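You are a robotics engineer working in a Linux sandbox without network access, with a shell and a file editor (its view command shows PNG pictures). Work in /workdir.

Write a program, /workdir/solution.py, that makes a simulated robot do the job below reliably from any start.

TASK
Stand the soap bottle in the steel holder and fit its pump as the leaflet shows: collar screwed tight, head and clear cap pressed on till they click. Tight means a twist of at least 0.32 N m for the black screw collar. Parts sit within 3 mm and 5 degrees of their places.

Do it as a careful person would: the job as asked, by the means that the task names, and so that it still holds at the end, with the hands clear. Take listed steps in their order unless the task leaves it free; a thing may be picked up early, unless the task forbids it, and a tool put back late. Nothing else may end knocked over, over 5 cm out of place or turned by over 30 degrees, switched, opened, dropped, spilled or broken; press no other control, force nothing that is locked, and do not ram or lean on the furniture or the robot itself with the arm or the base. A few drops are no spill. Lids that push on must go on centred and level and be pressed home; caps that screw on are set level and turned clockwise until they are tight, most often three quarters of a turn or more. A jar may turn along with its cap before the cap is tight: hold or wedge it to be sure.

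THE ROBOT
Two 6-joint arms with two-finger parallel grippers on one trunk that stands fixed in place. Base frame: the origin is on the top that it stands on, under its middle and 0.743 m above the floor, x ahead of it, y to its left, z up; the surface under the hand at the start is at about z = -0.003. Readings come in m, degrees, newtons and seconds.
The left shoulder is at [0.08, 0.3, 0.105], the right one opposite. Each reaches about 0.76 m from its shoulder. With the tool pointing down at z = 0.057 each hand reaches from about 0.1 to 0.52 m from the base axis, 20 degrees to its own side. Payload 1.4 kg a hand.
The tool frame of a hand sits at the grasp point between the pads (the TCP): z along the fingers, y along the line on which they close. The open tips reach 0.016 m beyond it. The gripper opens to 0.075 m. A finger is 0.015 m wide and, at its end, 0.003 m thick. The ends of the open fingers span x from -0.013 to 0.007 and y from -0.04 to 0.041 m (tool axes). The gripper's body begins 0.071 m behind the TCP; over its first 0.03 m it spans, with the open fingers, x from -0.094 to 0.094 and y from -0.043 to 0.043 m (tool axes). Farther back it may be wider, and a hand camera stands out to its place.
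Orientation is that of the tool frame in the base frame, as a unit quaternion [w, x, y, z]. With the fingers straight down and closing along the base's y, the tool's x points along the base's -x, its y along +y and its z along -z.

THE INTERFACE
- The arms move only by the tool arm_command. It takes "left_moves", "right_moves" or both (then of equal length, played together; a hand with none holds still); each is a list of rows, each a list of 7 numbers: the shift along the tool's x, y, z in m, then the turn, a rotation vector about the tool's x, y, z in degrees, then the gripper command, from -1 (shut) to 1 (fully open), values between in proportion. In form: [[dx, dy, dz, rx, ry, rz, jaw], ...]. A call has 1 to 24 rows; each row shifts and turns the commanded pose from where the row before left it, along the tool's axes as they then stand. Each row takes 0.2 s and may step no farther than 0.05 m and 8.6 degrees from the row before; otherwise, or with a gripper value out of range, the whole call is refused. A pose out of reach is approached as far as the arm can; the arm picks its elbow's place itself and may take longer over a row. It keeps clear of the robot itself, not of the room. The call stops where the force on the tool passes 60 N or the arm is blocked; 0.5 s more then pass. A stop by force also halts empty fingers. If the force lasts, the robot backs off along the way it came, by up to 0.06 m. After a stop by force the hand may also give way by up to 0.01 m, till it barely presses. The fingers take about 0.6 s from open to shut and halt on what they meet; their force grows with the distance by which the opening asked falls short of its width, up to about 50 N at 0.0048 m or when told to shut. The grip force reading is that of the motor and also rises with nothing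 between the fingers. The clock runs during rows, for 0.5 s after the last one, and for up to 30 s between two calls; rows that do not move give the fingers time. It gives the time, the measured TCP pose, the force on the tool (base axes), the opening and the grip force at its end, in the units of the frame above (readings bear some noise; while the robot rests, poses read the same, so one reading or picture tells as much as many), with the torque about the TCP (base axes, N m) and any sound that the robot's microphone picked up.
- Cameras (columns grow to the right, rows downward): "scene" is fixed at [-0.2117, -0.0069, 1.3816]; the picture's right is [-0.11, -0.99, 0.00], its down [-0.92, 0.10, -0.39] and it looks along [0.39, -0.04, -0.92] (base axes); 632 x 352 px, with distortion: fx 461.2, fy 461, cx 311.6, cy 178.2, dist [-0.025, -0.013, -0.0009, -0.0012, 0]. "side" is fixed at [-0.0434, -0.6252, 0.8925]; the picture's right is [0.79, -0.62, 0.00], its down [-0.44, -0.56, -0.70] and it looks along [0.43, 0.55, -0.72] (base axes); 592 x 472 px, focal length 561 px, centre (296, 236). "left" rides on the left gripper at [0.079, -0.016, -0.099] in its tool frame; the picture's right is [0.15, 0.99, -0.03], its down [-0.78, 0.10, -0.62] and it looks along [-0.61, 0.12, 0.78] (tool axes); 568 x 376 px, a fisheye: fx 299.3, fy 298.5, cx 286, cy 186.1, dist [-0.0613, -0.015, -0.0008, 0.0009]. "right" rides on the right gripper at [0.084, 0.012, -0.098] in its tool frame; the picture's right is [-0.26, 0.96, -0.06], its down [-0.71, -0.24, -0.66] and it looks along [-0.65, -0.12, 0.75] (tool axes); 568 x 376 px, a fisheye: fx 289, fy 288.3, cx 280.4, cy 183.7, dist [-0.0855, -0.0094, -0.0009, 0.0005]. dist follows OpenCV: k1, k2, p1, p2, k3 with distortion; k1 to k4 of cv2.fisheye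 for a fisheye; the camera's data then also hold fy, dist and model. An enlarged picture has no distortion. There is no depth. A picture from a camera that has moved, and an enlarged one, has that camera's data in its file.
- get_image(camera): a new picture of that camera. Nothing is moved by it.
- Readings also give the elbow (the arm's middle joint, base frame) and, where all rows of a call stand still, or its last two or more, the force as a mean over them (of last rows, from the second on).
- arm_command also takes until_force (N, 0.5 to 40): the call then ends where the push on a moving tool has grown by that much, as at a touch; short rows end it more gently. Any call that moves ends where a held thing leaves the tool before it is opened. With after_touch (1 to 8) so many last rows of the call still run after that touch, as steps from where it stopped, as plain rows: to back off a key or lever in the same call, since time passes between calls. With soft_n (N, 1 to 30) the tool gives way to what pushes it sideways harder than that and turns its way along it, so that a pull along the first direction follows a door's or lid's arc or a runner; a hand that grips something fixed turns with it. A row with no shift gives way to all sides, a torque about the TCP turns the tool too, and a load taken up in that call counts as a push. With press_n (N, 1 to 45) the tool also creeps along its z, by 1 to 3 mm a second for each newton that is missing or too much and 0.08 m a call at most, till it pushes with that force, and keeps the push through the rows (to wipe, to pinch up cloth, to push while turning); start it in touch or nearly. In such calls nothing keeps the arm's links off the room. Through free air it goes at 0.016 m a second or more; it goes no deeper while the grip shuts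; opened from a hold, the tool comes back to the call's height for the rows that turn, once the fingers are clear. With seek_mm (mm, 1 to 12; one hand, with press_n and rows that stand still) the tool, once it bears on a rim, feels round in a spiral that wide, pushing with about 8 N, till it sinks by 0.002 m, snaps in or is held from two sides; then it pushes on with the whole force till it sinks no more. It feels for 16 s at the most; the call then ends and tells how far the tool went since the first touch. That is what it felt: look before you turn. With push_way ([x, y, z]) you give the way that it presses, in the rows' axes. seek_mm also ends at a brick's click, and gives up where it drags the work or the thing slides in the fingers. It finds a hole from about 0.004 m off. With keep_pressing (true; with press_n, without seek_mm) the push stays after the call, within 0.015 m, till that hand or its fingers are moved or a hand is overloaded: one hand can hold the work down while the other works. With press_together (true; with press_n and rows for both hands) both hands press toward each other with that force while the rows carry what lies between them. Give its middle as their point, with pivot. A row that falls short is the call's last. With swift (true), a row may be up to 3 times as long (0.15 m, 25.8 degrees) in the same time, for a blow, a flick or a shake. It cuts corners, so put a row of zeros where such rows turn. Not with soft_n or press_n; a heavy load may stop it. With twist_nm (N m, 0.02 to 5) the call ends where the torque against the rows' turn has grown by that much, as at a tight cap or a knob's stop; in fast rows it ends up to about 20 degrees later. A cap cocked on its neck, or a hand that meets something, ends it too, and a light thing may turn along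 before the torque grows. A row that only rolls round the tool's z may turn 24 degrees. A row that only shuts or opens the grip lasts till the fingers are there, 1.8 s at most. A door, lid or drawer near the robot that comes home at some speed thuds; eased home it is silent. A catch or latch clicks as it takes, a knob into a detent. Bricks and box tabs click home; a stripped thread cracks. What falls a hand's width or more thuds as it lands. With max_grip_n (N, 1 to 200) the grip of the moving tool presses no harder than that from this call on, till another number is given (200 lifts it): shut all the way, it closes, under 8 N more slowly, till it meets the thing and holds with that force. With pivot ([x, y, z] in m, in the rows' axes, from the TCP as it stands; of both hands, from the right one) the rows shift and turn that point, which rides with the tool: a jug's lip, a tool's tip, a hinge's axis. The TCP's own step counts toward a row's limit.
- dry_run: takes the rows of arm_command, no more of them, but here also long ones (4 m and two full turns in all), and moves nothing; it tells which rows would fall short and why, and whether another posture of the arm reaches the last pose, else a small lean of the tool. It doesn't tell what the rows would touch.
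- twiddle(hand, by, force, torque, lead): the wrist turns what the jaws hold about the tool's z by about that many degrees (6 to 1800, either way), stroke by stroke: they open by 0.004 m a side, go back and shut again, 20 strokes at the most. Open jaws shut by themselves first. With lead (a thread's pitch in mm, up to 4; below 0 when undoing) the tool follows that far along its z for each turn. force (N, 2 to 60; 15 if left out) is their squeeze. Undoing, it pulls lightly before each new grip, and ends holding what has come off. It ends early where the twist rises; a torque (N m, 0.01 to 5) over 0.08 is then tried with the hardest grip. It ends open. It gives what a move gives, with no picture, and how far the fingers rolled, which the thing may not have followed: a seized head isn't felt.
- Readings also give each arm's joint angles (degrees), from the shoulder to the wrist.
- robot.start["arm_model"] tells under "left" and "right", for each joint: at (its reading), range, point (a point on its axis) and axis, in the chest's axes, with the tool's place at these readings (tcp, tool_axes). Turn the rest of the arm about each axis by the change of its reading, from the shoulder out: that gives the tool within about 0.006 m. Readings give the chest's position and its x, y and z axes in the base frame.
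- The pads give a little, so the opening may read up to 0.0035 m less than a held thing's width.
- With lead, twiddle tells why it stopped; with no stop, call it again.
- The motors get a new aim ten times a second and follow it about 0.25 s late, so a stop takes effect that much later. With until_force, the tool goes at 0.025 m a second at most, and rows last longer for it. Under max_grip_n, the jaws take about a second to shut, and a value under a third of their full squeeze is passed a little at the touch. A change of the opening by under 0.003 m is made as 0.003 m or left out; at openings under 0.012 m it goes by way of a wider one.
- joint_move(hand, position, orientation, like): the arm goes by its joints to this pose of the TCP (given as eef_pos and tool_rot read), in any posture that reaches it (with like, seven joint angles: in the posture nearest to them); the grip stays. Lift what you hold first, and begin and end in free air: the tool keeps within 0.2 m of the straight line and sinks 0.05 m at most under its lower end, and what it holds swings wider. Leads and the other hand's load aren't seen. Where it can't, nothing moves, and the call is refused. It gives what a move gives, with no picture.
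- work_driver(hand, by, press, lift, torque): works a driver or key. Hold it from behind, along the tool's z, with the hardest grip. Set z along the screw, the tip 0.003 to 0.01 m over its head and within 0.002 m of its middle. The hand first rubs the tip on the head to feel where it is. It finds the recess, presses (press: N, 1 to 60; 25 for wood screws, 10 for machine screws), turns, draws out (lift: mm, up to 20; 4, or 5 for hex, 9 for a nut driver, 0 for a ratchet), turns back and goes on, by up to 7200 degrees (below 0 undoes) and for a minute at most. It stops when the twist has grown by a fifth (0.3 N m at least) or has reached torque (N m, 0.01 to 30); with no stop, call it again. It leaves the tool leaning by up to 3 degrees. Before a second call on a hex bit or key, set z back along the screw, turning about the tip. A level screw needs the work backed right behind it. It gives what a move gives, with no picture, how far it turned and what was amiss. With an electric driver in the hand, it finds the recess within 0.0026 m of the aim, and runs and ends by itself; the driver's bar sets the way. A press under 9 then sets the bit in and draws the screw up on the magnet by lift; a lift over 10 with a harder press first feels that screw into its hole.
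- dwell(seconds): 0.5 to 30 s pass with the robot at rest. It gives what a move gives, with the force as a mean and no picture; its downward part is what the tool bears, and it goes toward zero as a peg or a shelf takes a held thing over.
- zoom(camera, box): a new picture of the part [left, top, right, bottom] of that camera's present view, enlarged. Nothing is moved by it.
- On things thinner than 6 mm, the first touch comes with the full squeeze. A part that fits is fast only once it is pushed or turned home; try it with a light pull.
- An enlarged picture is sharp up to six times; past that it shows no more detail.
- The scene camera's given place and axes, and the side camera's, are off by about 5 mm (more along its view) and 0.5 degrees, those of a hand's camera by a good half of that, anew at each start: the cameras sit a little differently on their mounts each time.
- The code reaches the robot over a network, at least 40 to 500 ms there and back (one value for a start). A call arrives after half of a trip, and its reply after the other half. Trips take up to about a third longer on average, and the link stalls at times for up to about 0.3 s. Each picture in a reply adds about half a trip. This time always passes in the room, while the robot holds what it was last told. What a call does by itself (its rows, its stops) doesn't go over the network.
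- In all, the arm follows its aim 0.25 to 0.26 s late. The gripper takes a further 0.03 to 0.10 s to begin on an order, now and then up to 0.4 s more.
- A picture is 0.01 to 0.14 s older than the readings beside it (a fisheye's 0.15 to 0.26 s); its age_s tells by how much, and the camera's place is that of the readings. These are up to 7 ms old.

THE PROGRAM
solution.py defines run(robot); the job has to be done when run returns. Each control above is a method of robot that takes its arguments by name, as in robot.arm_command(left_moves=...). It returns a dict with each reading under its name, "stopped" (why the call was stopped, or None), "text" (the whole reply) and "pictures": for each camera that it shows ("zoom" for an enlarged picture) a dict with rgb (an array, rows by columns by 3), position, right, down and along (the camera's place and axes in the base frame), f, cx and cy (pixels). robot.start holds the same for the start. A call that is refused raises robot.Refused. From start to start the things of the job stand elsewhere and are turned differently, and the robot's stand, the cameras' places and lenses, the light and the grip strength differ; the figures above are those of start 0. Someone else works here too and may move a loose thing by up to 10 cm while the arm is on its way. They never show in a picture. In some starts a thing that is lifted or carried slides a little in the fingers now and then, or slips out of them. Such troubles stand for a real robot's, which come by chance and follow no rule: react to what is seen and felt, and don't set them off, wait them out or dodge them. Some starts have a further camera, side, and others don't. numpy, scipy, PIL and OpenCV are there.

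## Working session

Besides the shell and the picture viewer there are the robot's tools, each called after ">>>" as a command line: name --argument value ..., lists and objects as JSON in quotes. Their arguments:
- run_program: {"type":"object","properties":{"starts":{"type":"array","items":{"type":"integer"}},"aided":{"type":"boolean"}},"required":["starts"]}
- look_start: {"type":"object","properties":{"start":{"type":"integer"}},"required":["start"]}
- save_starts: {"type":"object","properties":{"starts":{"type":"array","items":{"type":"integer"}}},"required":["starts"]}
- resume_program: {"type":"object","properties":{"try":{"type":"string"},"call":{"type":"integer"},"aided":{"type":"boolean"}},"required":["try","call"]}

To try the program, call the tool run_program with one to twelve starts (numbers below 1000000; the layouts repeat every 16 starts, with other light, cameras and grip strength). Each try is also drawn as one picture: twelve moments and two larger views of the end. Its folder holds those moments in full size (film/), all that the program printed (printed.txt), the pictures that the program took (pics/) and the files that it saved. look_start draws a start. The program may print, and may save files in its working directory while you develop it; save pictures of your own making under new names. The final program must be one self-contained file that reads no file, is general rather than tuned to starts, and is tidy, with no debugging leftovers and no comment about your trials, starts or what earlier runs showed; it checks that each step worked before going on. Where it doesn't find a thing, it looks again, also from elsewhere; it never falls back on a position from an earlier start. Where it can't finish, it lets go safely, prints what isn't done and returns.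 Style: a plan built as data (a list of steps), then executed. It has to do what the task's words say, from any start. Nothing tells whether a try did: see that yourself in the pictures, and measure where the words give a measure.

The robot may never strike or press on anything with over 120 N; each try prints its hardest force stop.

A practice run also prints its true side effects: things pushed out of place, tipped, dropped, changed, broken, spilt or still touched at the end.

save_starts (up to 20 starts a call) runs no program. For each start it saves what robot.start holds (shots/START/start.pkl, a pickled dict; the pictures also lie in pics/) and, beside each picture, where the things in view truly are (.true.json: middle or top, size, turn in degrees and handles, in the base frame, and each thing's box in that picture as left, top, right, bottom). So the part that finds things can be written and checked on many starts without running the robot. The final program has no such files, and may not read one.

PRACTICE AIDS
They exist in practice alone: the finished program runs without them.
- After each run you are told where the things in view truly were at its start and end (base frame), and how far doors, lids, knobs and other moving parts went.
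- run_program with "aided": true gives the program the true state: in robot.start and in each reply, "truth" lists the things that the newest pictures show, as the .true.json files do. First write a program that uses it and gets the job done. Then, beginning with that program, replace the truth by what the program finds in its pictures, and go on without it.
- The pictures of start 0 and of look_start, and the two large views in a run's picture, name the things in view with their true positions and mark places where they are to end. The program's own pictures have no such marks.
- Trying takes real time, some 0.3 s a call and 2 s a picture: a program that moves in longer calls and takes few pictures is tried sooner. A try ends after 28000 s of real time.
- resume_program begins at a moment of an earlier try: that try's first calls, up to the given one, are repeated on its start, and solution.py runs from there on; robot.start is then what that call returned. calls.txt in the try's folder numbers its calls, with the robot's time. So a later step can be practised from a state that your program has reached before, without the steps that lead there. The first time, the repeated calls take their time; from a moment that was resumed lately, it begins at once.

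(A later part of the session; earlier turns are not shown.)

View /workdir/v/scenes0.png

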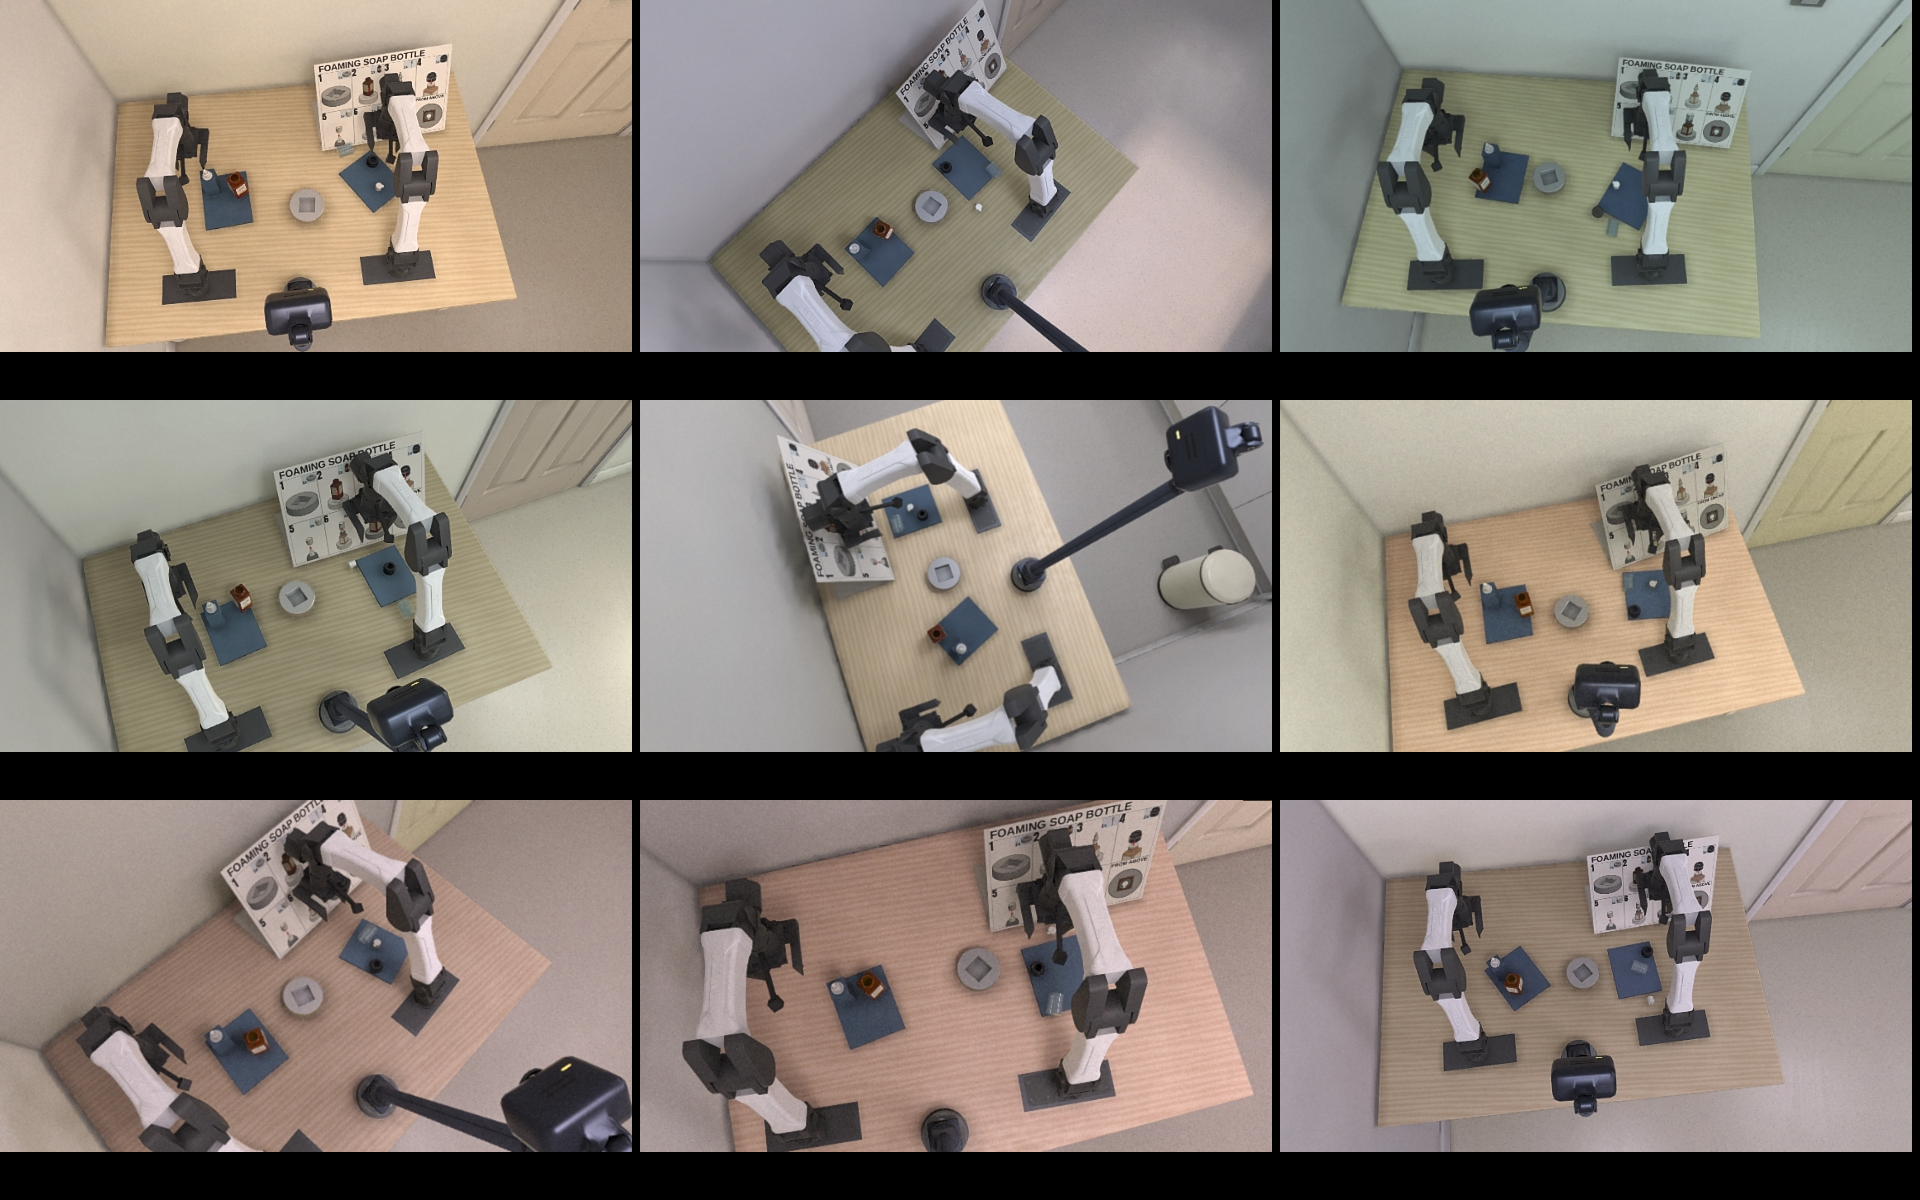

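View /workdir/v/scenes1.png

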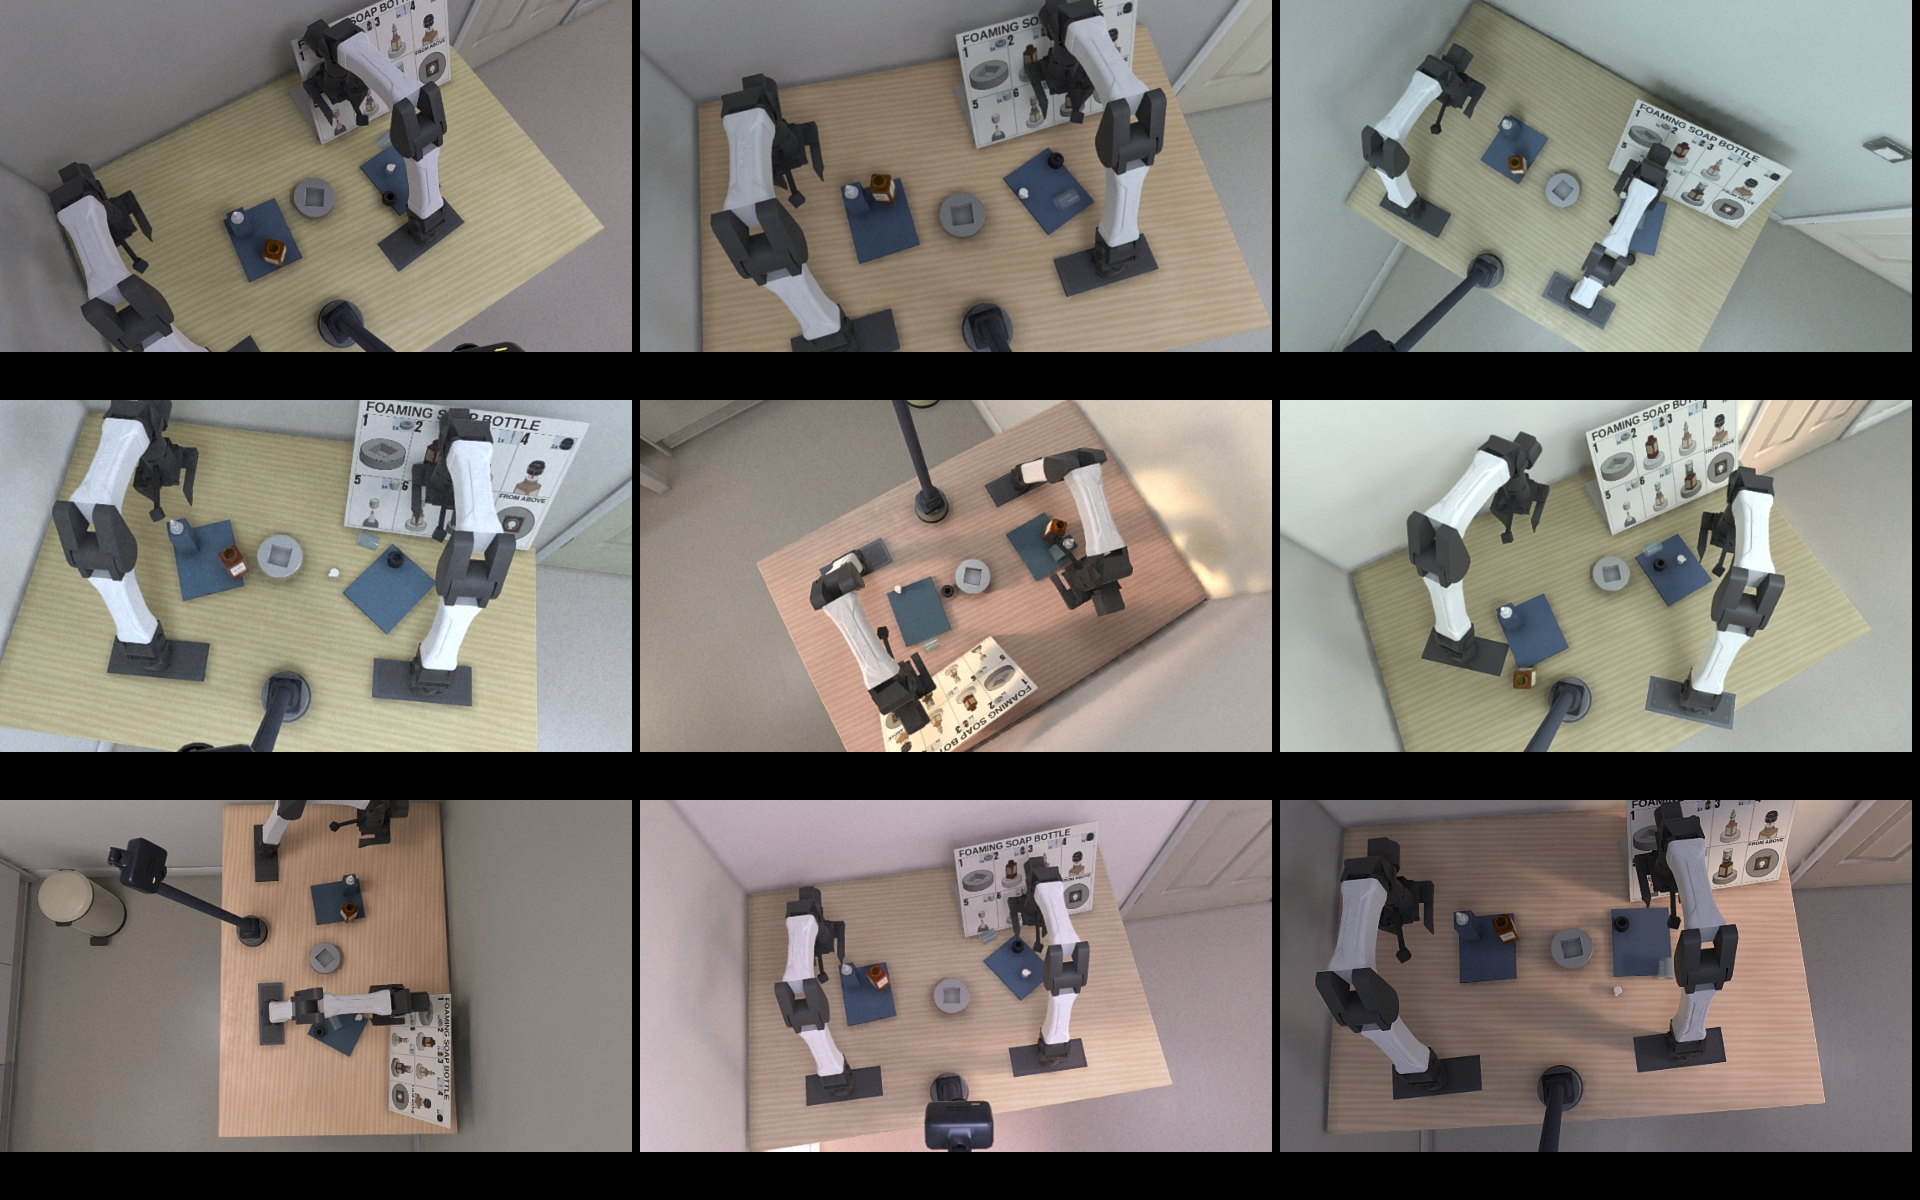

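```bash
cd /workdir; cat > solution.py <<'EOF'
import numpy as np, pickle, cv2
from scipy.spatial.transform import Rotation as Rot
def proj(p,X):
    d=np.array(X)-p['position']; x,y,z=d@p['right'],d@p['down'],d@p['along']
    return np.array([p['cx']+p['f']*x/z,p['cy']+p['f']*y/z])
def run(robot):
    print(robot.start.keys()); print(robot.start.get('truth'))
    print([a for a in dir(robot) if not a.startswith('_')])
    r=robot.arm_command(left_moves=[[0.01,0,-0.02,0,0,0,1]]*5+[[0.02,0.03,0,0,0,0,1]]*5,right_moves=[[0.015,0,-0.02,0,0,0,1]]*5+[[0.025,-0.045,0,0,0,0,1]]*5)
    print(r['text']); print(r.keys(), r['pictures'].keys())
    T={t['name']:t for t in robot.start['truth']}
    for cam in ('scene','side'):
        p=robot.start['pictures'][cam]
        for n,t in T.items():
            if 'board' in n: continue
            u=proj(p,t['centre']); h=85 if 'leaf' in n else 28
            if cam=='side': h*=1.6
            try:
                z=robot.zoom(camera=cam,box=[float(u[0]-h),float(u[1]-h),float(u[0]+h),float(u[1]+h)])
                q=z['pictures']['zoom']; print(cam,n,q['rgb'].shape,{k:v for k,v in q.items() if k!='rgb'},z['clock'] if 'clock' in z else None)
            except robot.Refused as e: print('refused',e)
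    print(z['text'])
EOF
```

```text
(no output)
```

>>> run_program --starts '[0]' --aided true

```text
start 0: the program crashed; ended at 0 s after 1 calls; force stops 0; side effects: none; picture: runs/002_start0/film.png
truly, at the start (base frame, m): steel holder middle [0.275, -0.044, 0.013], turned 173.0 degrees; hand soap bottle middle [0.352, 0.167, 0.059], turned 123.0 degrees; foaming pump middle [0.367, 0.249, 0.079], turned -65.0 degrees; black screw collar middle [0.41, -0.272, 0.018], turned 59.0 degrees; white pump head middle [0.319, -0.281, 0.016], turned -8.0 degrees; clear cap middle [0.459, -0.188, 0.016], turned 15.0 degrees; bottle board middle [0.326, 0.21, 0.053], turned -85.0 degrees; cap board middle [0.349, -0.264, 0.001], turned -57.0 degrees; pump leaflet middle [0.588, -0.317, 0.132], turned -84.0 degrees
truly, at the end (base frame, m): steel holder middle [0.275, -0.044, 0.013], turned 173.0 degrees; hand soap bottle middle [0.352, 0.167, 0.059], turned 123.0 degrees; foaming pump middle [0.367, 0.249, 0.079], turned -65.0 degrees; black screw collar middle [0.41, -0.272, 0.018], turned 59.0 degrees; white pump head middle [0.319, -0.281, 0.016], turned -8.0 degrees; clear cap middle [0.459, -0.188, 0.016], turned 15.0 degrees; bottle board middle [0.326, 0.21, 0.053], turned -85.0 degrees; cap board middle [0.349, -0.264, 0.001], turned -57.0 degrees; pump leaflet middle [0.588, -0.317, 0.132], turned -84.0 degrees
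dict_keys(['stopped', 'text', 'clock', 'left_eef_pos', 'left_tool_rot', 'left_wrist_force', 'left_ft_torque', 'left_opening', 'left_gripper_force', 'left_joint angles', 'left_elbow', 'right_eef_pos', 'right_tool_rot', 'right_wrist_force', 'right_ft_torque', 'right_opening', 'right_gripper_force', 'right_joint angles', 'right_elbow', 'chest position', 'chest axes', 'truth', 'pictures', 'arm_model'])
[{'name': 'steel holder', 'centre': [0.275, -0.044, 0.013], 'size': [0.109, 0.109, 0.033], 'yaw': 173.0, 'tilt': 0, 'foot_top_z': [-0.003, 0.03]}, {'name': 'hand soap bottle', 'centre': [0.352, 0.167, 0.059], 'size': [0.045, 0.045, 0.109], 'yaw': 123.0, 'tilt': 0, 'foot_top_z': [0.005, 0.113]}, {'name': 'foaming pump', 'centre': [0.367, 0.249, 0.079], 'size': [0.03, 0.03, 0.141], 'yaw': -65.0, 'tilt': 0, 'foot_top_z': [0.009, 0.15]}, {'name': 'black screw collar', 'centre': [0.41, -0.272, 0.018], 'size': [0.039, 0.039, 0.027], 'yaw': 59.0, 'tilt': 0, 'foot_top_z': [0.005, 0.031]}, {'name': 'white pump head', 'centre': [0.319, -0.281, 0.016], 'size': [0.021, 0.025, 0.022], 'yaw': -8.0, 'tilt': 0, 'foot_top_z': [0.005, 0.026]}, {'name': 'clear cap', 'centre': [0.459, -0.188, 0.016], 'size': [0.039, 0.039, 0.051], 'yaw': 15.0, 'tilt': 90, 'foot_top_z': [-0.011, 0.043]}, {'name': 'bottle board', 'centre': [0.326, 0.21, 0.053], 'size': [0.148, 0.178, 0.112], 'yaw': -85.0, 'tilt': 0, 'foot_top_z': [-0.003, 0.109]}, {'name': 'cap board', 'centre': [0.349, -0.264, 0.001], 'size': [0.143, 0.172, 0.008], 'yaw': -57.0, 'tilt': 0, 'foot_top_z': [-0.003, 0.005]}, {'name': 'pump leaflet', 'centre': [0.588, -0.317, 0.132], 'size': [0.428, 0.196, 0.27], 'yaw': -84.0, 'tilt': 0, 'foot_top_z': [-0.003, 0.267]}]
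['Refused', 'start']
Traceback (most recent call last):
  File "solution.py", line 9, in run
    r=robot.arm_command(left_moves=[[0.01,0,-0.02,0,0,0,1]]*5+[[0.02,0.03,0,0,0,0,1]]*5,right_moves=[[0.015,0,-0.02,0,0,0,1]]*5+[[0.025,-0.045,0,0,0,0,1]]*5)
Refused: row 6 steps farther than a row can; nothing moved
```

```bash
cd /workdir; sed -i 's/\[0.025,-0.045/[0.025,-0.04/; s/^    print(robot.start.keys.*$//' solution.py
```

```text
(no output)
```

>>> run_program --starts '[0]' --aided true

```text
start 0: the program ran to its end; ended at 3 s after 15 calls; force stops 0; side effects: the hand isn't clear of pump engine; picture: runs/003_start0/film.png
truly, at the start (base frame, m): steel holder middle [0.275, -0.044, 0.013], turned 173.0 degrees; hand soap bottle middle [0.352, 0.167, 0.059], turned 123.0 degrees; foaming pump middle [0.367, 0.249, 0.079], turned -65.0 degrees; black screw collar middle [0.41, -0.272, 0.018], turned 59.0 degrees; white pump head middle [0.319, -0.281, 0.016], turned -8.0 degrees; clear cap middle [0.459, -0.188, 0.016], turned 15.0 degrees; bottle board middle [0.326, 0.21, 0.053], turned -85.0 degrees; cap board middle [0.349, -0.264, 0.001], turned -57.0 degrees; pump leaflet middle [0.588, -0.317, 0.132], turned -84.0 degrees
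truly, at the end (base frame, m): steel holder middle [0.275, -0.044, 0.013], turned 173.0 degrees; hand soap bottle middle [0.349, 0.167, 0.059], turned 124.0 degrees; foaming pump middle [0.361, 0.249, 0.079], turned -64.0 degrees; black screw collar middle [0.41, -0.272, 0.018], turned 59.0 degrees; white pump head middle [0.319, -0.281, 0.016], turned -8.0 degrees; clear cap middle [0.459, -0.188, 0.016], turned 15.0 degrees; bottle board middle [0.321, 0.21, 0.053], turned -84.0 degrees; cap board middle [0.349, -0.264, 0.001], turned -57.0 degrees; pump leaflet middle [0.588, -0.317, 0.132], turned -84.0 degrees
.3816]), 'right': array([-0.1098, -0.994 ,  0.    ]), 'down': array([-0.9159,  0.1012, -0.3884]), 'along': array([ 0.3861, -0.0426, -0.9215]), 'f': 2888.8, 'cx': -104.5, 'cy': 142.7, 'age_s': 0.025} None
scene clear cap (351, 632, 3) {'position': array([-0.2117, -0.0069,  1.3816]), 'right': array([-0.1098, -0.994 ,  0.    ]), 'down': array([-0.9159,  0.1012, -0.3884]), 'along': array([ 0.3861, -0.0426, -0.9215]), 'f': 2888.8, 'cx': 114.0, 'cy': 369.2, 'age_s': 0.035} None
scene pump leaflet (351, 632, 3) {'position': array([-0.2117, -0.0069,  1.3816]), 'right': array([-0.1098, -0.994 ,  0.    ]), 'down': array([-0.9159,  0.1012, -0.3884]), 'along': array([ 0.3861, -0.0426, -0.9215]), 'f': 945.6, 'cx': 173.1, 'cy': 355.5, 'age_s': 0.035} None
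side steel holder (472, 592, 3) {'position': array([-0.0434, -0.6252,  0.8925]), 'right': array([ 0.787, -0.617,  0.   ]), 'down': array([-0.4426, -0.5646, -0.6966]), 'along': array([ 0.4298,  0.5482, -0.7174]), 'f': 2955.1, 'cx': 589.9, 'cy': -154.3, 'age_s': 0.036} None
side hand soap bottle (472, 592, 3) {'position': array([-0.0434, -0.6252,  0.8925]), 'right': array([ 0.787, -0.617,  0.   ]), 'down': array([-0.4426, -0.5646, -0.6966]), 'along': array([ 0.4298,  0.5482, -0.7174]), 'f': 2955.1, 'cx': 732.7, 'cy': 338.2, 'age_s': 0.036} None
side foaming pump (472, 592, 3) {'position': array([-0.0434, -0.6252,  0.8925]), 'right': array([ 0.787, -0.617,  0.   ]), 'down': array([-0.4426, -0.5646, -0.6966]), 'along': array([ 0.4298,  0.5482, -0.7174]), 'f': 2955.1, 'cx': 812.2, 'cy': 494.7, 'age_s': 0.046} None
side black screw collar (472, 592, 3) {'position': array([-0.0434, -0.6252,  0.8925]), 'right': array([ 0.787, -0.617,  0.   ]), 'down': array([-0.4426, -0.5646, -0.6966]), 'along': array([ 0.4298,  0.5482, -0.7174]), 'f': 2955.1, 'cx': -108.0, 'cy': -372.4, 'age_s': 0.047} None
side white pump head (472, 592, 3) {'position': array([-0.0434, -0.6252,  0.8925]), 'right': array([ 0.787, -0.617,  0.   ]), 'down': array([-0.4426, -0.5646, -0.6966]), 'along': array([ 0.4298,  0.5482, -0.7174]), 'f': 2955.1, 'cx': 74.8, 'cy': -541.0, 'age_s': 0.024} None
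side clear cap (472, 592, 3) {'position': array([-0.0434, -0.6252,  0.8925]), 'right': array([ 0.787, -0.617,  0.   ]), 'down': array([-0.4426, -0.5646, -0.6966]), 'along': array([ 0.4298,  0.5482, -0.7174]), 'f': 2955.1, 'cx': -46.4, 'cy': -149.1, 'age_s': 0.048} None
refused 606.5468222846207 is not a number from 0 to 592
5.27 times; it has an f, cx and cy of its own
```

```bash
cd /workdir; ls runs/003_start0 runs/003_start0/*/; cat runs/003_start0/calls.txt | cut -c1-200 | head -5; head -c 2200 runs/003_start0/printed.txt; cat > dev/mont.py <<'EOF'
import sys
from PIL import Image, ImageDraw
def mont(files,out,cols=3,scale=1.0,crop=None,label=True):
    ims=[Image.open(f).convert('RGB') if isinstance(f,str) else Image.fromarray(f) for f in files]
    if crop: ims=[i.crop((int(i.width/2-crop*i.height/2),0,int(i.width/2+crop*i.height/2),i.height)) for i in ims]
    ims=[i.resize((int(i.width*scale),int(i.height*scale)),Image.LANCZOS) for i in ims]
    w=max(i.width for i in ims);h=max(i.height for i in ims)
    cols=min(cols,len(ims))
    W=Image.new('RGB',(w*cols,h*((len(ims)+cols-1)//cols)))
    d=ImageDraw.Draw(W)
    for k,i in enumerate(ims):
        W.paste(i,((k%cols)*w,(k//cols)*h))
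        if label and isinstance(files[k],str): d.text(((k%cols)*w+3,(k//cols)*h+3),files[k].split('/')[-1],fill=(255,255,0))
    W.save(out)
if __name__=='__main__':
    mont(sys.argv[4:],sys.argv[1],int(sys.argv[2]),float(sys.argv[3]))
EOF
python3 dev/mont.py v/a.png 3 1 $(ls runs/003_start0/pics/*zoom*.png | head -7); python3 dev/mont.py v/b.png 3 1 $(ls runs/003_start0/pics/*zoom*.png | tail -6)
```

```text
runs/003_start0:
calls.txt
film
film.png
pics
printed.txt
solution.py

runs/003_start0/film/:
00_0s.png
01_0s.png
02_0s.png
03_0s.png
04_0s.png
05_0s.png
06_3s.png
07_3s.png
08_3s.png
09_3s.png
10_3s.png
11_3s.png

runs/003_start0/pics/:
000_left.json
000_left.png
000_right.json
000_right.png
000_scene.json
000_scene.png
000_side.json
000_side.png
002_zoom.json
002_zoom.png
003_zoom.json
003_zoom.png
004_zoom.json
004_zoom.png
005_zoom.json
005_zoom.png
006_zoom.json
006_zoom.png
007_zoom.json
007_zoom.png
008_zoom.json
008_zoom.png
009_zoom.json
009_zoom.png
010_zoom.json
010_zoom.png
011_zoom.json
011_zoom.png
012_zoom.json
012_zoom.png
013_zoom.json
013_zoom.png
014_zoom.json
014_zoom.png
1 0.9 s arm_command
2 1.0 s zoom
3 1.3 s zoom
4 1.4 s zoom
5 1.5 s zoom
['Refused', 'start']
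clock: 0.9
left_eef_pos: [0.3785, 0.2993, 0.1526]
left_tool_rot: [-0.007, 0.006, 1.0, 0.006]
left_wrist_force: [-2.3, -0.2, -3.0]
left_ft_torque: [0.02, -0.08, -0.01]
left_opening: 0.075
left_gripper_force: 0.1
left_joint angles: [0.5, 21.5, 0.0, 72.8, 86.5, 90.7, -0.2]
left_elbow: [0.177, 0.2989, 0.351]
right_eef_pos: [0.3724, -0.2947, 0.1511]
right_tool_rot: [-0.021, 0.0, 1.0, 0.004]
right_wrist_force: [-0.8, -0.2, -2.5]
right_ft_torque: [0.02, -0.09, 0.03]
right_opening: 0.075
right_gripper_force: 0.1
right_joint angles: [0.6, 21.5, 0.0, 73.4, 87.5, 89.5, 0.6]
right_elbow: [0.177, -0.299, 0.3508]
right hand out of reach, approached as far as the arm can: row 2 (row 2: joint 4 at its end (1 is at the shoulder); short by 0.005 m and 0.0 degrees)
left joints allow a turn about the tool's z of: [120.0, -120.0]
right joints allow a turn about the tool's z of: [120.0, -120.0]
chest position: [0.0002, 0.0001, 0.1049]
chest axes: [[1.0, 0.0, 0.0], [0.0, 1.0, 0.0], [0.0, 0.0, 1.0]]
dict_keys(['stopped', 'text', 'clock', 'left_eef_pos', 'left_tool_rot', 'left_wrist_force', 'left_ft_torque', 'left_opening', 'left_gripper_force', 'left_joint angles', 'left_elbow', 'right_eef_pos', 'right_tool_rot', 'right_wrist_force', 'right_ft_torque', 'right_opening', 'right_gripper_force', 'right_joint angles', 'right_elbow', 'right hand out of reach, approached as far as the arm can', "left joints allow a turn about the tool's z of", "right joints allow a turn about the tool's z of", 'chest position', 'chest axes', 'truth', 'pictures']) dict_keys([])
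scene steel holder (351, 632, 3) {'position': array([-0.2117, -0.0069,  1.3816]), 'right': array([-0.1098, -0.994 ,  0.    ]), 'down': array([-0.9159,  0.1012, -0.3884]), 'along': array([ 0.3861, -0.0426, -0.9215]), 'f': 2888.8, 'cx': 349.0, 'cy': 11.9, 'age_s': 0.033} None
scene hand soap bottle (351, 632, 3) {'position': array([-0.2117, -0.0069,  1.3816]), 'right': array([-0.1098, -0.994 ,  0.    ]), 'down': array([-0.9159,  0.1012, -0.3884]), 'along': array([ 0.3861, -0.0426, -0.9215]), 'f': 2888.8, 'cx': 791.0, 'cy': 145.2, 'age_s': 0.024} None
scene foaming pump (351, 632, 3) {'position': array([-0.2117, -0.006
```

View /workdir/v/a.png

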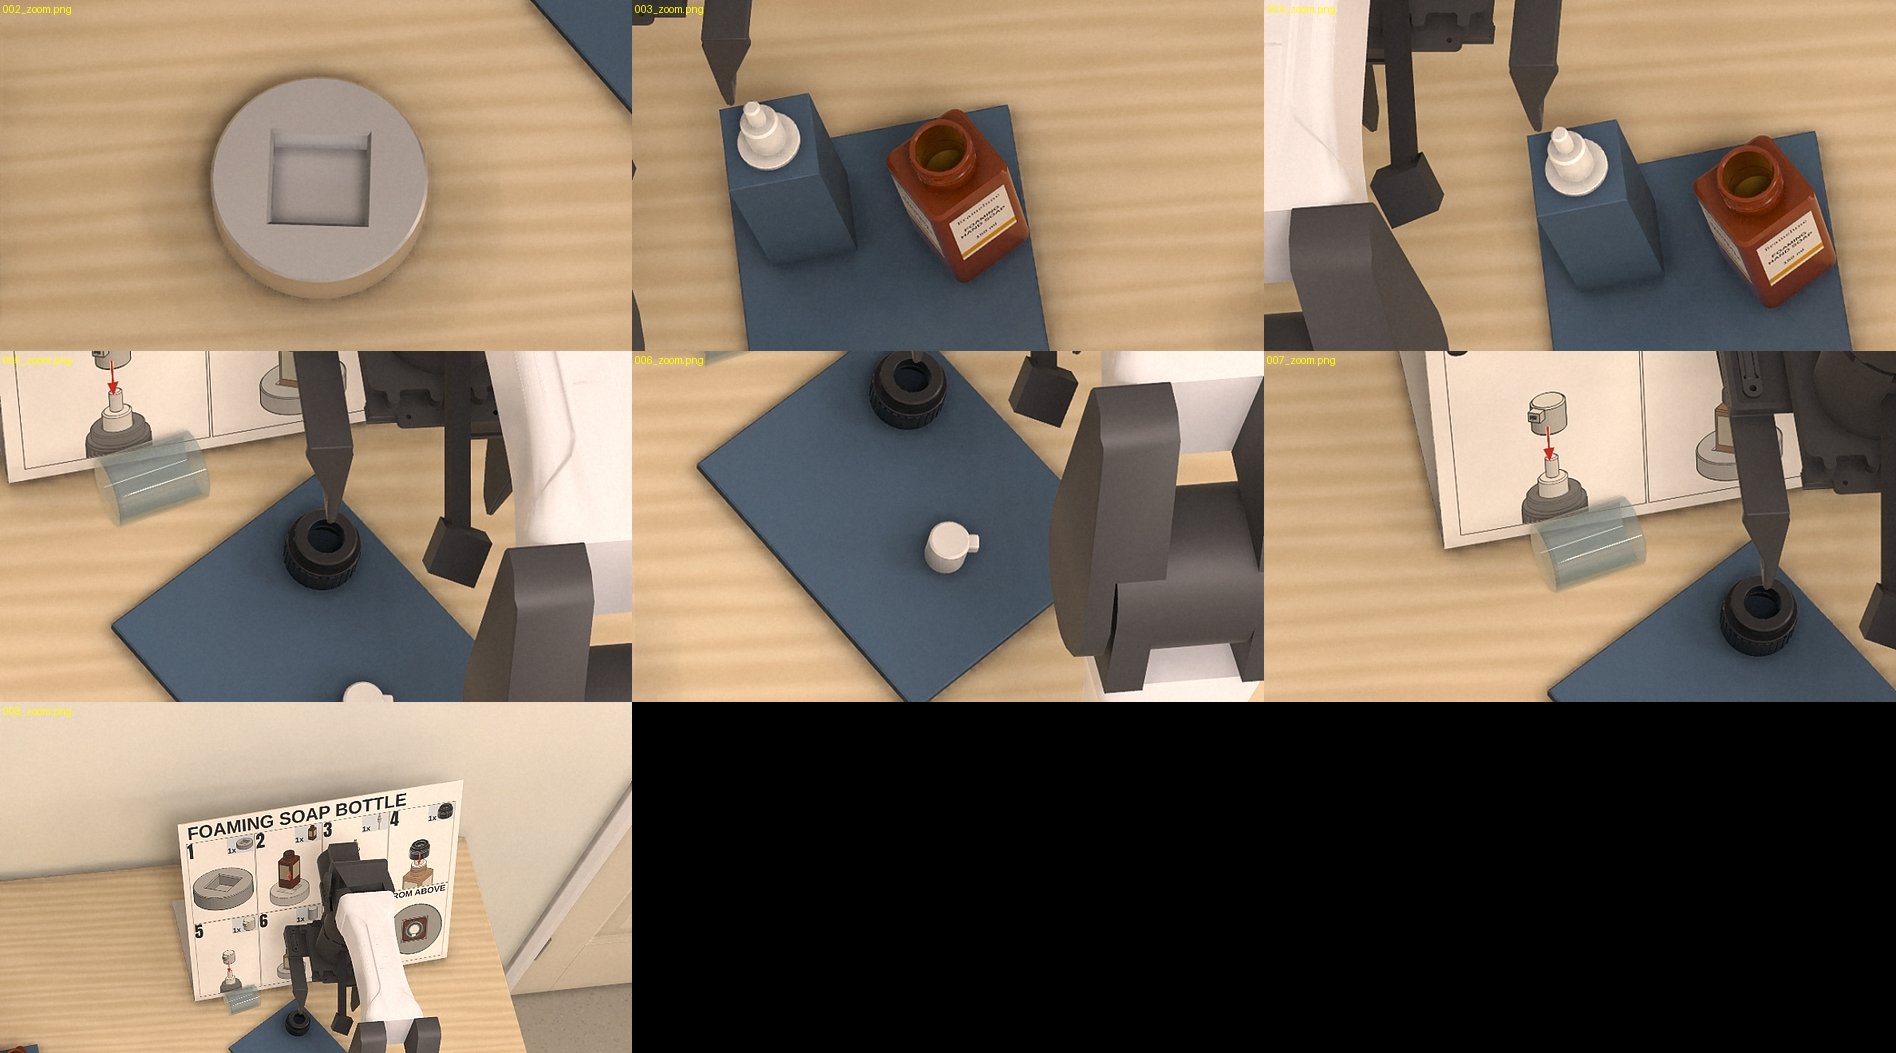

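View /workdir/v/b.png

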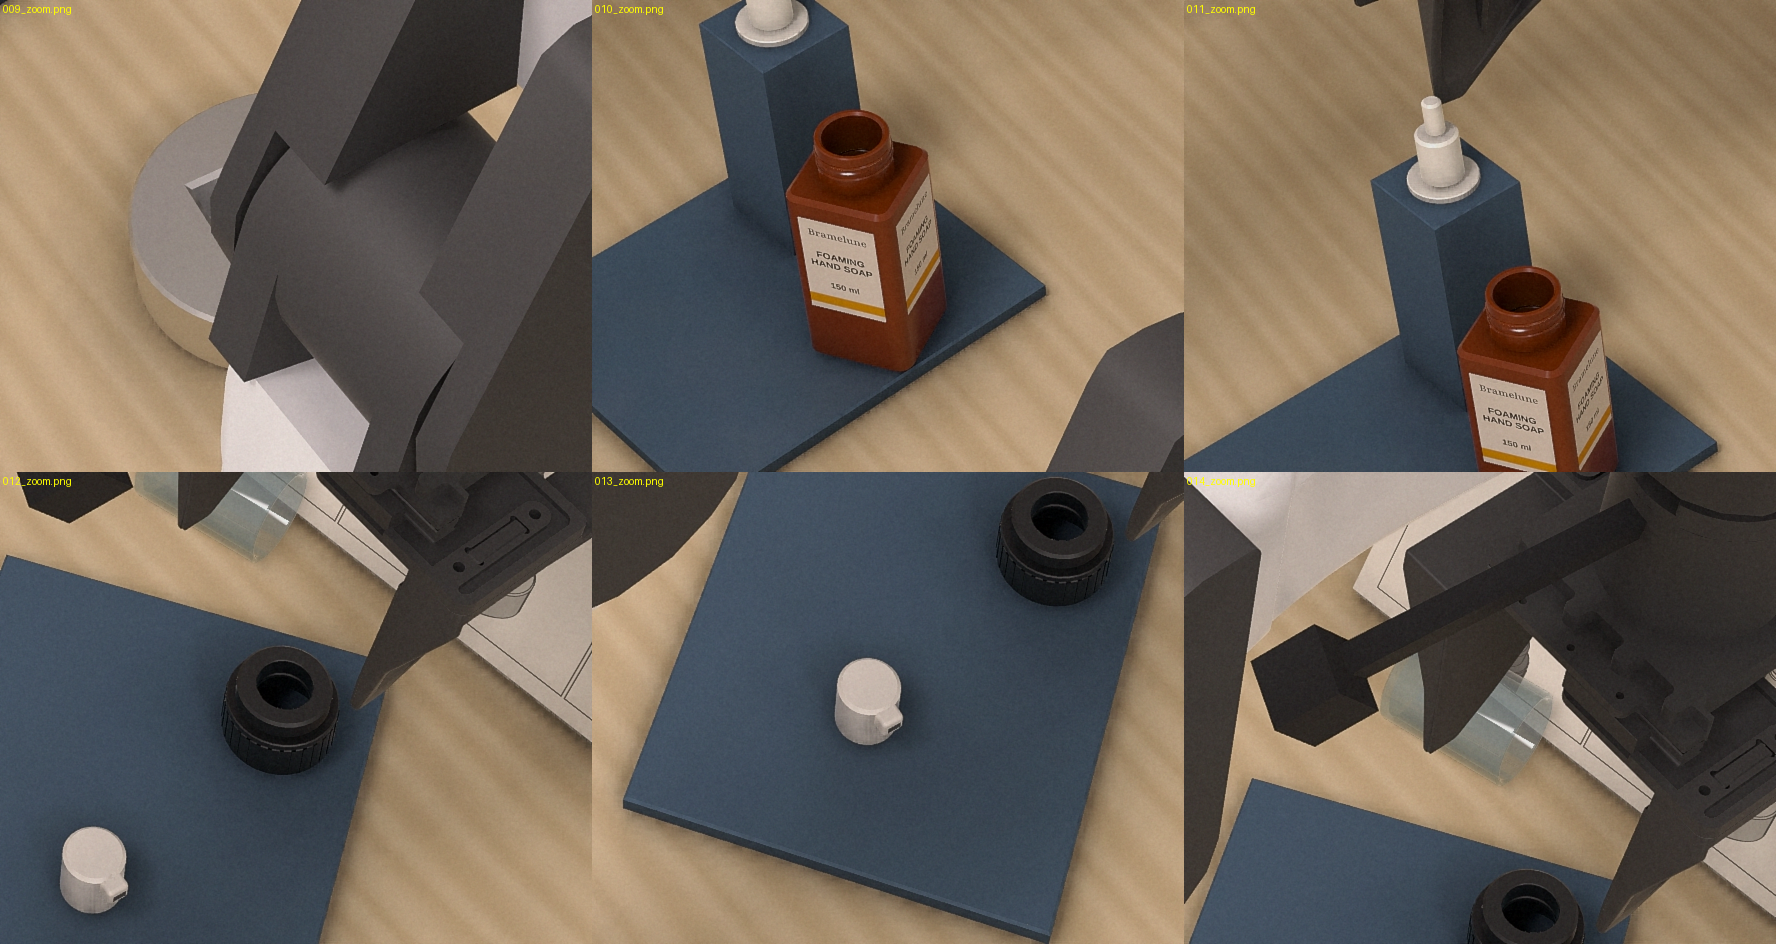

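```bash
cd /workdir; cat > dev/kin.py <<'EOF'
import numpy as np
from scipy.spatial.transform import Rotation as Rot
def rotv(v): 
    v=np.asarray(v,float); a=np.sqrt(v@v)
    if a<1e-12: return np.eye(3)
    x,y,z=v/a; K=np.array([[0,-z,y],[z,0,-x],[-y,x,0]])
    return np.eye(3)+np.sin(a)*K+(1-np.cos(a))*K@K
def logr(R): return Rot.from_matrix(R).as_rotvec()
J=[0,1,3,4,5,6]
class Kin:
    def __init__(s,start,h):
        m=start['arm_model'][h]; c=np.array(start['chest position'])
        s.q0=np.radians(np.array(m['at'])[J]); s.lim=np.radians(np.array(m['range'])[J])
        s.pt=np.array(m['point'])[J]+c; s.ax=np.array(m['axis'])[J]; s.ax/=np.linalg.norm(s.ax,axis=1)[:,None]
        s.p0=np.array(m['tcp'])+c; s.R0=Rot.from_matrix(np.array(m['tool_axes']).T).as_matrix()
    def fk(s,q):
        R=np.eye(3);t=np.zeros(3);P=[];A=[]
        for i in range(6):
            P.append(R@s.pt[i]+t);A.append(R@s.ax[i])
            Ri=rotv(s.ax[i]*(q[i]-s.q0[i])); t=t+R@(s.pt[i]-Ri@s.pt[i]); R=R@Ri
        return R@s.p0+t,R@s.R0,np.array(P),np.array(A)
    def ik(s,p,R,q=None,n=40):
        q=s.q0.copy() if q is None else q.copy()
        for _ in range(n):
            pp,RR,P,A=s.fk(q); e=np.r_[p-pp,0.2*logr(R@RR.T)]
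            if e@e<1e-9: break
            Jm=np.vstack([np.cross(A,pp-P).T,0.2*A.T])
            d=np.linalg.solve(Jm.T@Jm+1e-4*np.eye(6),Jm.T@e); d*=min(1,0.4/np.abs(d).max())
            q=np.clip(q+d,s.lim[:,0],s.lim[:,1])
        return q,np.sqrt(e@e)
EOF
cat > dev/t.py <<'EOF'
import pickle,numpy as np,sys
sys.path.insert(0,'dev')
from kin import *
np.set_printoptions(precision=4,suppress=True,linewidth=150)
for s in (0,1,5,14):
    st=pickle.load(open(f'shots/{s}/start.pkl','rb'))
    for h in ('left','right'):
        k=Kin(st,h); p,R,P,A=k.fk(np.radians([0,0,90,0,90,0])); print(s,h,st['chest position'],p,R[:,2],R[:,0]); 
        if s==0: print(P,A)
st=pickle.load(open(f'shots/0/start.pkl','rb'));k=Kin(st,'right')
def Rt(az,tilt):
    return rotv([0,0,np.radians(az)])@rotv([0,-np.radians(tilt),0])@np.diag([-1,1,-1.])
for tilt in (-45,-30,-15,0,15,30,45,60,75,90):
    out=[]
    for r in (0.1,0.15,0.2,0.25,0.3,0.35,0.4,0.45,0.5,0.55,0.6):
        zs=[z for z in np.arange(0,0.45,0.01) if k.ik(np.array([0.06+r,-0.3,z]),Rt(0,tilt))[1]<1e-3]
        out.append(f'{r}:{min(zs):.2f}-{max(zs):.2f}' if zs else f'{r}:  none   ')
    print(tilt,' '.join(out))
EOF
python3 dev/t.py
```

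```text
0 left [0.0002, 0.0001, 0.1049] [0.5655 0.3001 0.3849] [ 1.      0.0002 -0.    ] [-0. -0. -1.]
[[0.0602 0.3001 0.064 ]
 [0.0802 0.3001 0.1049]
 [0.0802 0.3001 0.3689]
 [0.3252 0.3    0.4289]
 [0.3992 0.3001 0.4684]
 [0.4345 0.3001 0.429 ]] [[ 0.      0.     -1.    ]
 [-0.0001  1.      0.    ]
 [-0.0001  1.     -0.    ]
 [-0.0001  1.      0.    ]
 [ 0.0001  0.      1.    ]
 [-1.     -0.0002  0.0001]]
0 right [0.0002, 0.0001, 0.1049] [ 0.5655 -0.2999  0.3849] [ 1.      0.0001 -0.0001] [-0.0001  0.0001 -1.    ]
[[ 0.0602 -0.2999  0.064 ]
 [ 0.0802 -0.2999  0.1049]
 [ 0.0802 -0.2999  0.3689]
 [ 0.3252 -0.2998  0.4289]
 [ 0.3992 -0.2999  0.4684]
 [ 0.4345 -0.2999  0.4289]] [[ 0.      0.      1.    ]
 [-0.0001  1.      0.    ]
 [-0.0001  1.     -0.    ]
 [-0.0001  1.     -0.    ]
 [-0.0001 -0.     -1.    ]
 [ 1.      0.0001 -0.0001]]
1 left [-0.0, -0.0, 0.105] [0.5652 0.2999 0.385 ] [ 1.     -0.0001  0.    ] [ 0.  0. -1.]
1 right [-0.0, -0.0, 0.105] [ 0.5653 -0.3     0.3851] [1.     0.     0.0001] [ 0.0001  0.     -1.    ]
5 left [-0.0001, -0.0, 0.105] [0.5651 0.3    0.3851] [1.     0.0002 0.0001] [ 0.0001 -0.0001 -1.    ]
5 right [-0.0001, -0.0, 0.105] [ 0.5652 -0.3     0.3851] [ 1.     -0.0001  0.    ] [ 0.     -0.0001 -1.    ]
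14 left [-0.0001, 0.0001, 0.1048] [0.5652 0.3001 0.3847] [ 1.     -0.0002 -0.0001] [-0.0001 -0.     -1.    ]
14 right [-0.0001, 0.0001, 0.1048] [ 0.5652 -0.2998  0.3848] [1.     0.0001 0.    ] [ 0. -0. -1.]
-45 0.1:0.00-0.08 0.15:0.00-0.06 0.2:0.00-0.03 0.25:  none    0.3:  none    0.35:  none    0.4:  none    0.45:  none    0.5:  none    0.55:  none    0.6:  none   
-30 0.1:0.00-0.10 0.15:0.00-0.10 0.2:0.00-0.08 0.25:0.00-0.05 0.3:0.00-0.01 0.35:  none    0.4:  none    0.45:  none    0.5:  none    0.55:  none    0.6:  none   
-15 0.1:0.00-0.12 0.15:0.00-0.13 0.2:0.00-0.13 0.25:0.00-0.12 0.3:0.00-0.09 0.35:0.00-0.06 0.4:  none    0.45:  none    0.5:  none    0.55:  none    0.6:  none   
0 0.1:0.00-0.15 0.15:0.00-0.17 0.2:0.00-0.17 0.25:0.00-0.17 0.3:0.00-0.16 0.35:0.00-0.14 0.4:0.00-0.11 0.45:0.00-0.05 0.5:  none    0.55:  none    0.6:  none   
15 0.1:0.00-0.18 0.15:0.00-0.21 0.2:0.00-0.23 0.25:0.00-0.23 0.3:0.00-0.23 0.35:0.00-0.22 0.4:0.00-0.20 0.45:0.00-0.16 0.5:0.00-0.09 0.55:  none    0.6:  none   
30 0.1:0.00-0.22 0.15:0.00-0.26 0.2:0.00-0.29 0.25:0.00-0.30 0.3:0.00-0.30 0.35:0.00-0.30 0.4:0.00-0.28 0.45:0.00-0.25 0.5:0.00-0.20 0.55:0.00-0.13 0.6:0.00-0.01
45 0.1:0.06-0.29 0.15:0.00-0.33 0.2:0.00-0.36 0.25:0.00-0.37 0.3:0.00-0.37 0.35:0.00-0.37 0.4:0.00-0.35 0.45:0.00-0.33 0.5:0.00-0.29 0.55:0.00-0.24 0.6:0.00-0.17
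60 0.1:0.16-0.37 0.15:0.10-0.41 0.2:0.04-0.43 0.25:0.02-0.44 0.3:0.00-0.44 0.35:0.00-0.44 0.4:0.00-0.42 0.45:0.00-0.40 0.5:0.00-0.37 0.55:0.00-0.33 0.6:0.00-0.28
75 0.1:0.23-0.44 0.15:0.20-0.44 0.2:0.13-0.44 0.25:0.09-0.44 0.3:0.07-0.44 0.35:0.00-0.44 0.4:0.00-0.44 0.45:0.00-0.44 0.5:0.00-0.44 0.55:0.00-0.41 0.6:0.00-0.37
90 0.1:0.30-0.44 0.15:0.27-0.44 0.2:0.22-0.44 0.25:0.15-0.44 0.3:0.14-0.44 0.35:0.09-0.44 0.4:0.08-0.44 0.45:0.06-0.44 0.5:0.02-0.44 0.55:0.00-0.44 0.6:0.00-0.44
```

```bash
cd /workdir; cat > dev/x1.py <<'EOF'
import pickle
np.set_printoptions(precision=4,suppress=True,linewidth=170)
def quat(R): return [float(v) for v in np.roll(Rot.from_matrix(R).as_quat(),1)]
def mat(q): return Rot.from_quat(np.roll(q,-1)).as_matrix()
def Rt(az,tilt,roll=0):
    return rotv([0,0,np.radians(az)])@rotv([0,-np.radians(tilt),0])@np.diag([-1,1,-1.])@rotv([0,0,np.radians(roll)])
def proj(p,X):
    d=np.array(X)-p['position']; x,y,z=d@p['right'],d@p['down'],d@p['along']
    return np.array([p['cx']+p['f']*x/z,p['cy']+p['f']*y/z])
def run(robot):
    L=open('log.txt','w')
    def show(tag,r,h='left'):
        print(tag,r['clock'],r[h+'_eef_pos'],r[h+'_joint angles'],r[h+'_wrist_force'],r[h+'_ft_torque'],r['stopped'],file=L,flush=True)
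    show('start',robot.start)
    for i in range(3): show('zero',robot.arm_command(left_moves=[[0,0,0,0,0,0,1]]))
    for i in range(5): show('up2',robot.arm_command(left_moves=[[0,0,-0.002,0,0,0,1]]))
    for i in range(7): show('dn2',robot.arm_command(left_moves=[[0,0,0.002,0,0,0,1]]))
    for i in range(5): show('y+2',robot.arm_command(left_moves=[[0,0.002,0,0,0,0,1]]))
    for i in range(7): show('y-2',robot.arm_command(left_moves=[[0,-0.002,0,0,0,0,1]]))
    show('dwell',robot.dwell(seconds=3))
    r=robot.joint_move(hand='right',position=[0.15,-0.55,0.2],orientation=quat(Rt(-70,30))); print(r['text'][-500:],file=L); show('jm',r,'right')
    T={t['name']:t for t in robot.start['truth']}
    p=robot.start['pictures']['scene']; u=proj(p,T['pump leaflet']['centre'])
    for dx in (-50,0,50):
        for dy in (-22,28):
            v=u+[dx,dy];h=26
            robot.zoom(camera='scene',box=[float(v[0]-h),max(0,float(v[1]-h)),float(v[0]+h),float(v[1]+h)])
EOF
cat dev/kin.py dev/x1.py > solution.py
```

```text
(no output)
```

>>> run_program --starts '[8]' --aided true

```text
start 8: the program ran to its end; ended at 28 s after 35 calls; force stops 0; side effects: none; picture: runs/004_start8/film.png
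truly, at the start (base frame, m): steel holder middle [0.264, -0.043, 0.007], turned 123.0 degrees; hand soap bottle middle [0.246, 0.171, 0.05], turned -15.0 degrees; foaming pump middle [0.301, 0.216, 0.07], turned 29.0 degrees; black screw collar middle [0.311, -0.26, 0.011], turned 169.0 degrees; white pump head middle [0.151, -0.245, 0.002], turned -84.0 degrees; clear cap middle [0.259, -0.226, 0.017], turned 63.0 degrees; pump leaflet middle [0.501, -0.293, 0.116], turned -87.0 degrees; bottle board middle [0.281, 0.166, 0.044], turned -60.0 degrees; cap board middle [0.261, -0.212, -0.005], turned -86.0 degrees
truly, at the end (base frame, m): steel holder middle [0.264, -0.043, 0.007], turned 123.0 degrees; hand soap bottle middle [0.246, 0.171, 0.05], turned -15.0 degrees; foaming pump middle [0.301, 0.216, 0.07], turned 29.0 degrees; black screw collar middle [0.311, -0.26, 0.011], turned 169.0 degrees; white pump head middle [0.151, -0.245, 0.002], turned -84.0 degrees; clear cap middle [0.259, -0.226, 0.017], turned 63.0 degrees; bottle board middle [0.281, 0.166, 0.044], turned -60.0 degrees; cap board middle [0.261, -0.212, -0.005], turned -86.0 degrees; pump leaflet middle [0.501, -0.293, 0.116], turned -87.0 degrees
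```

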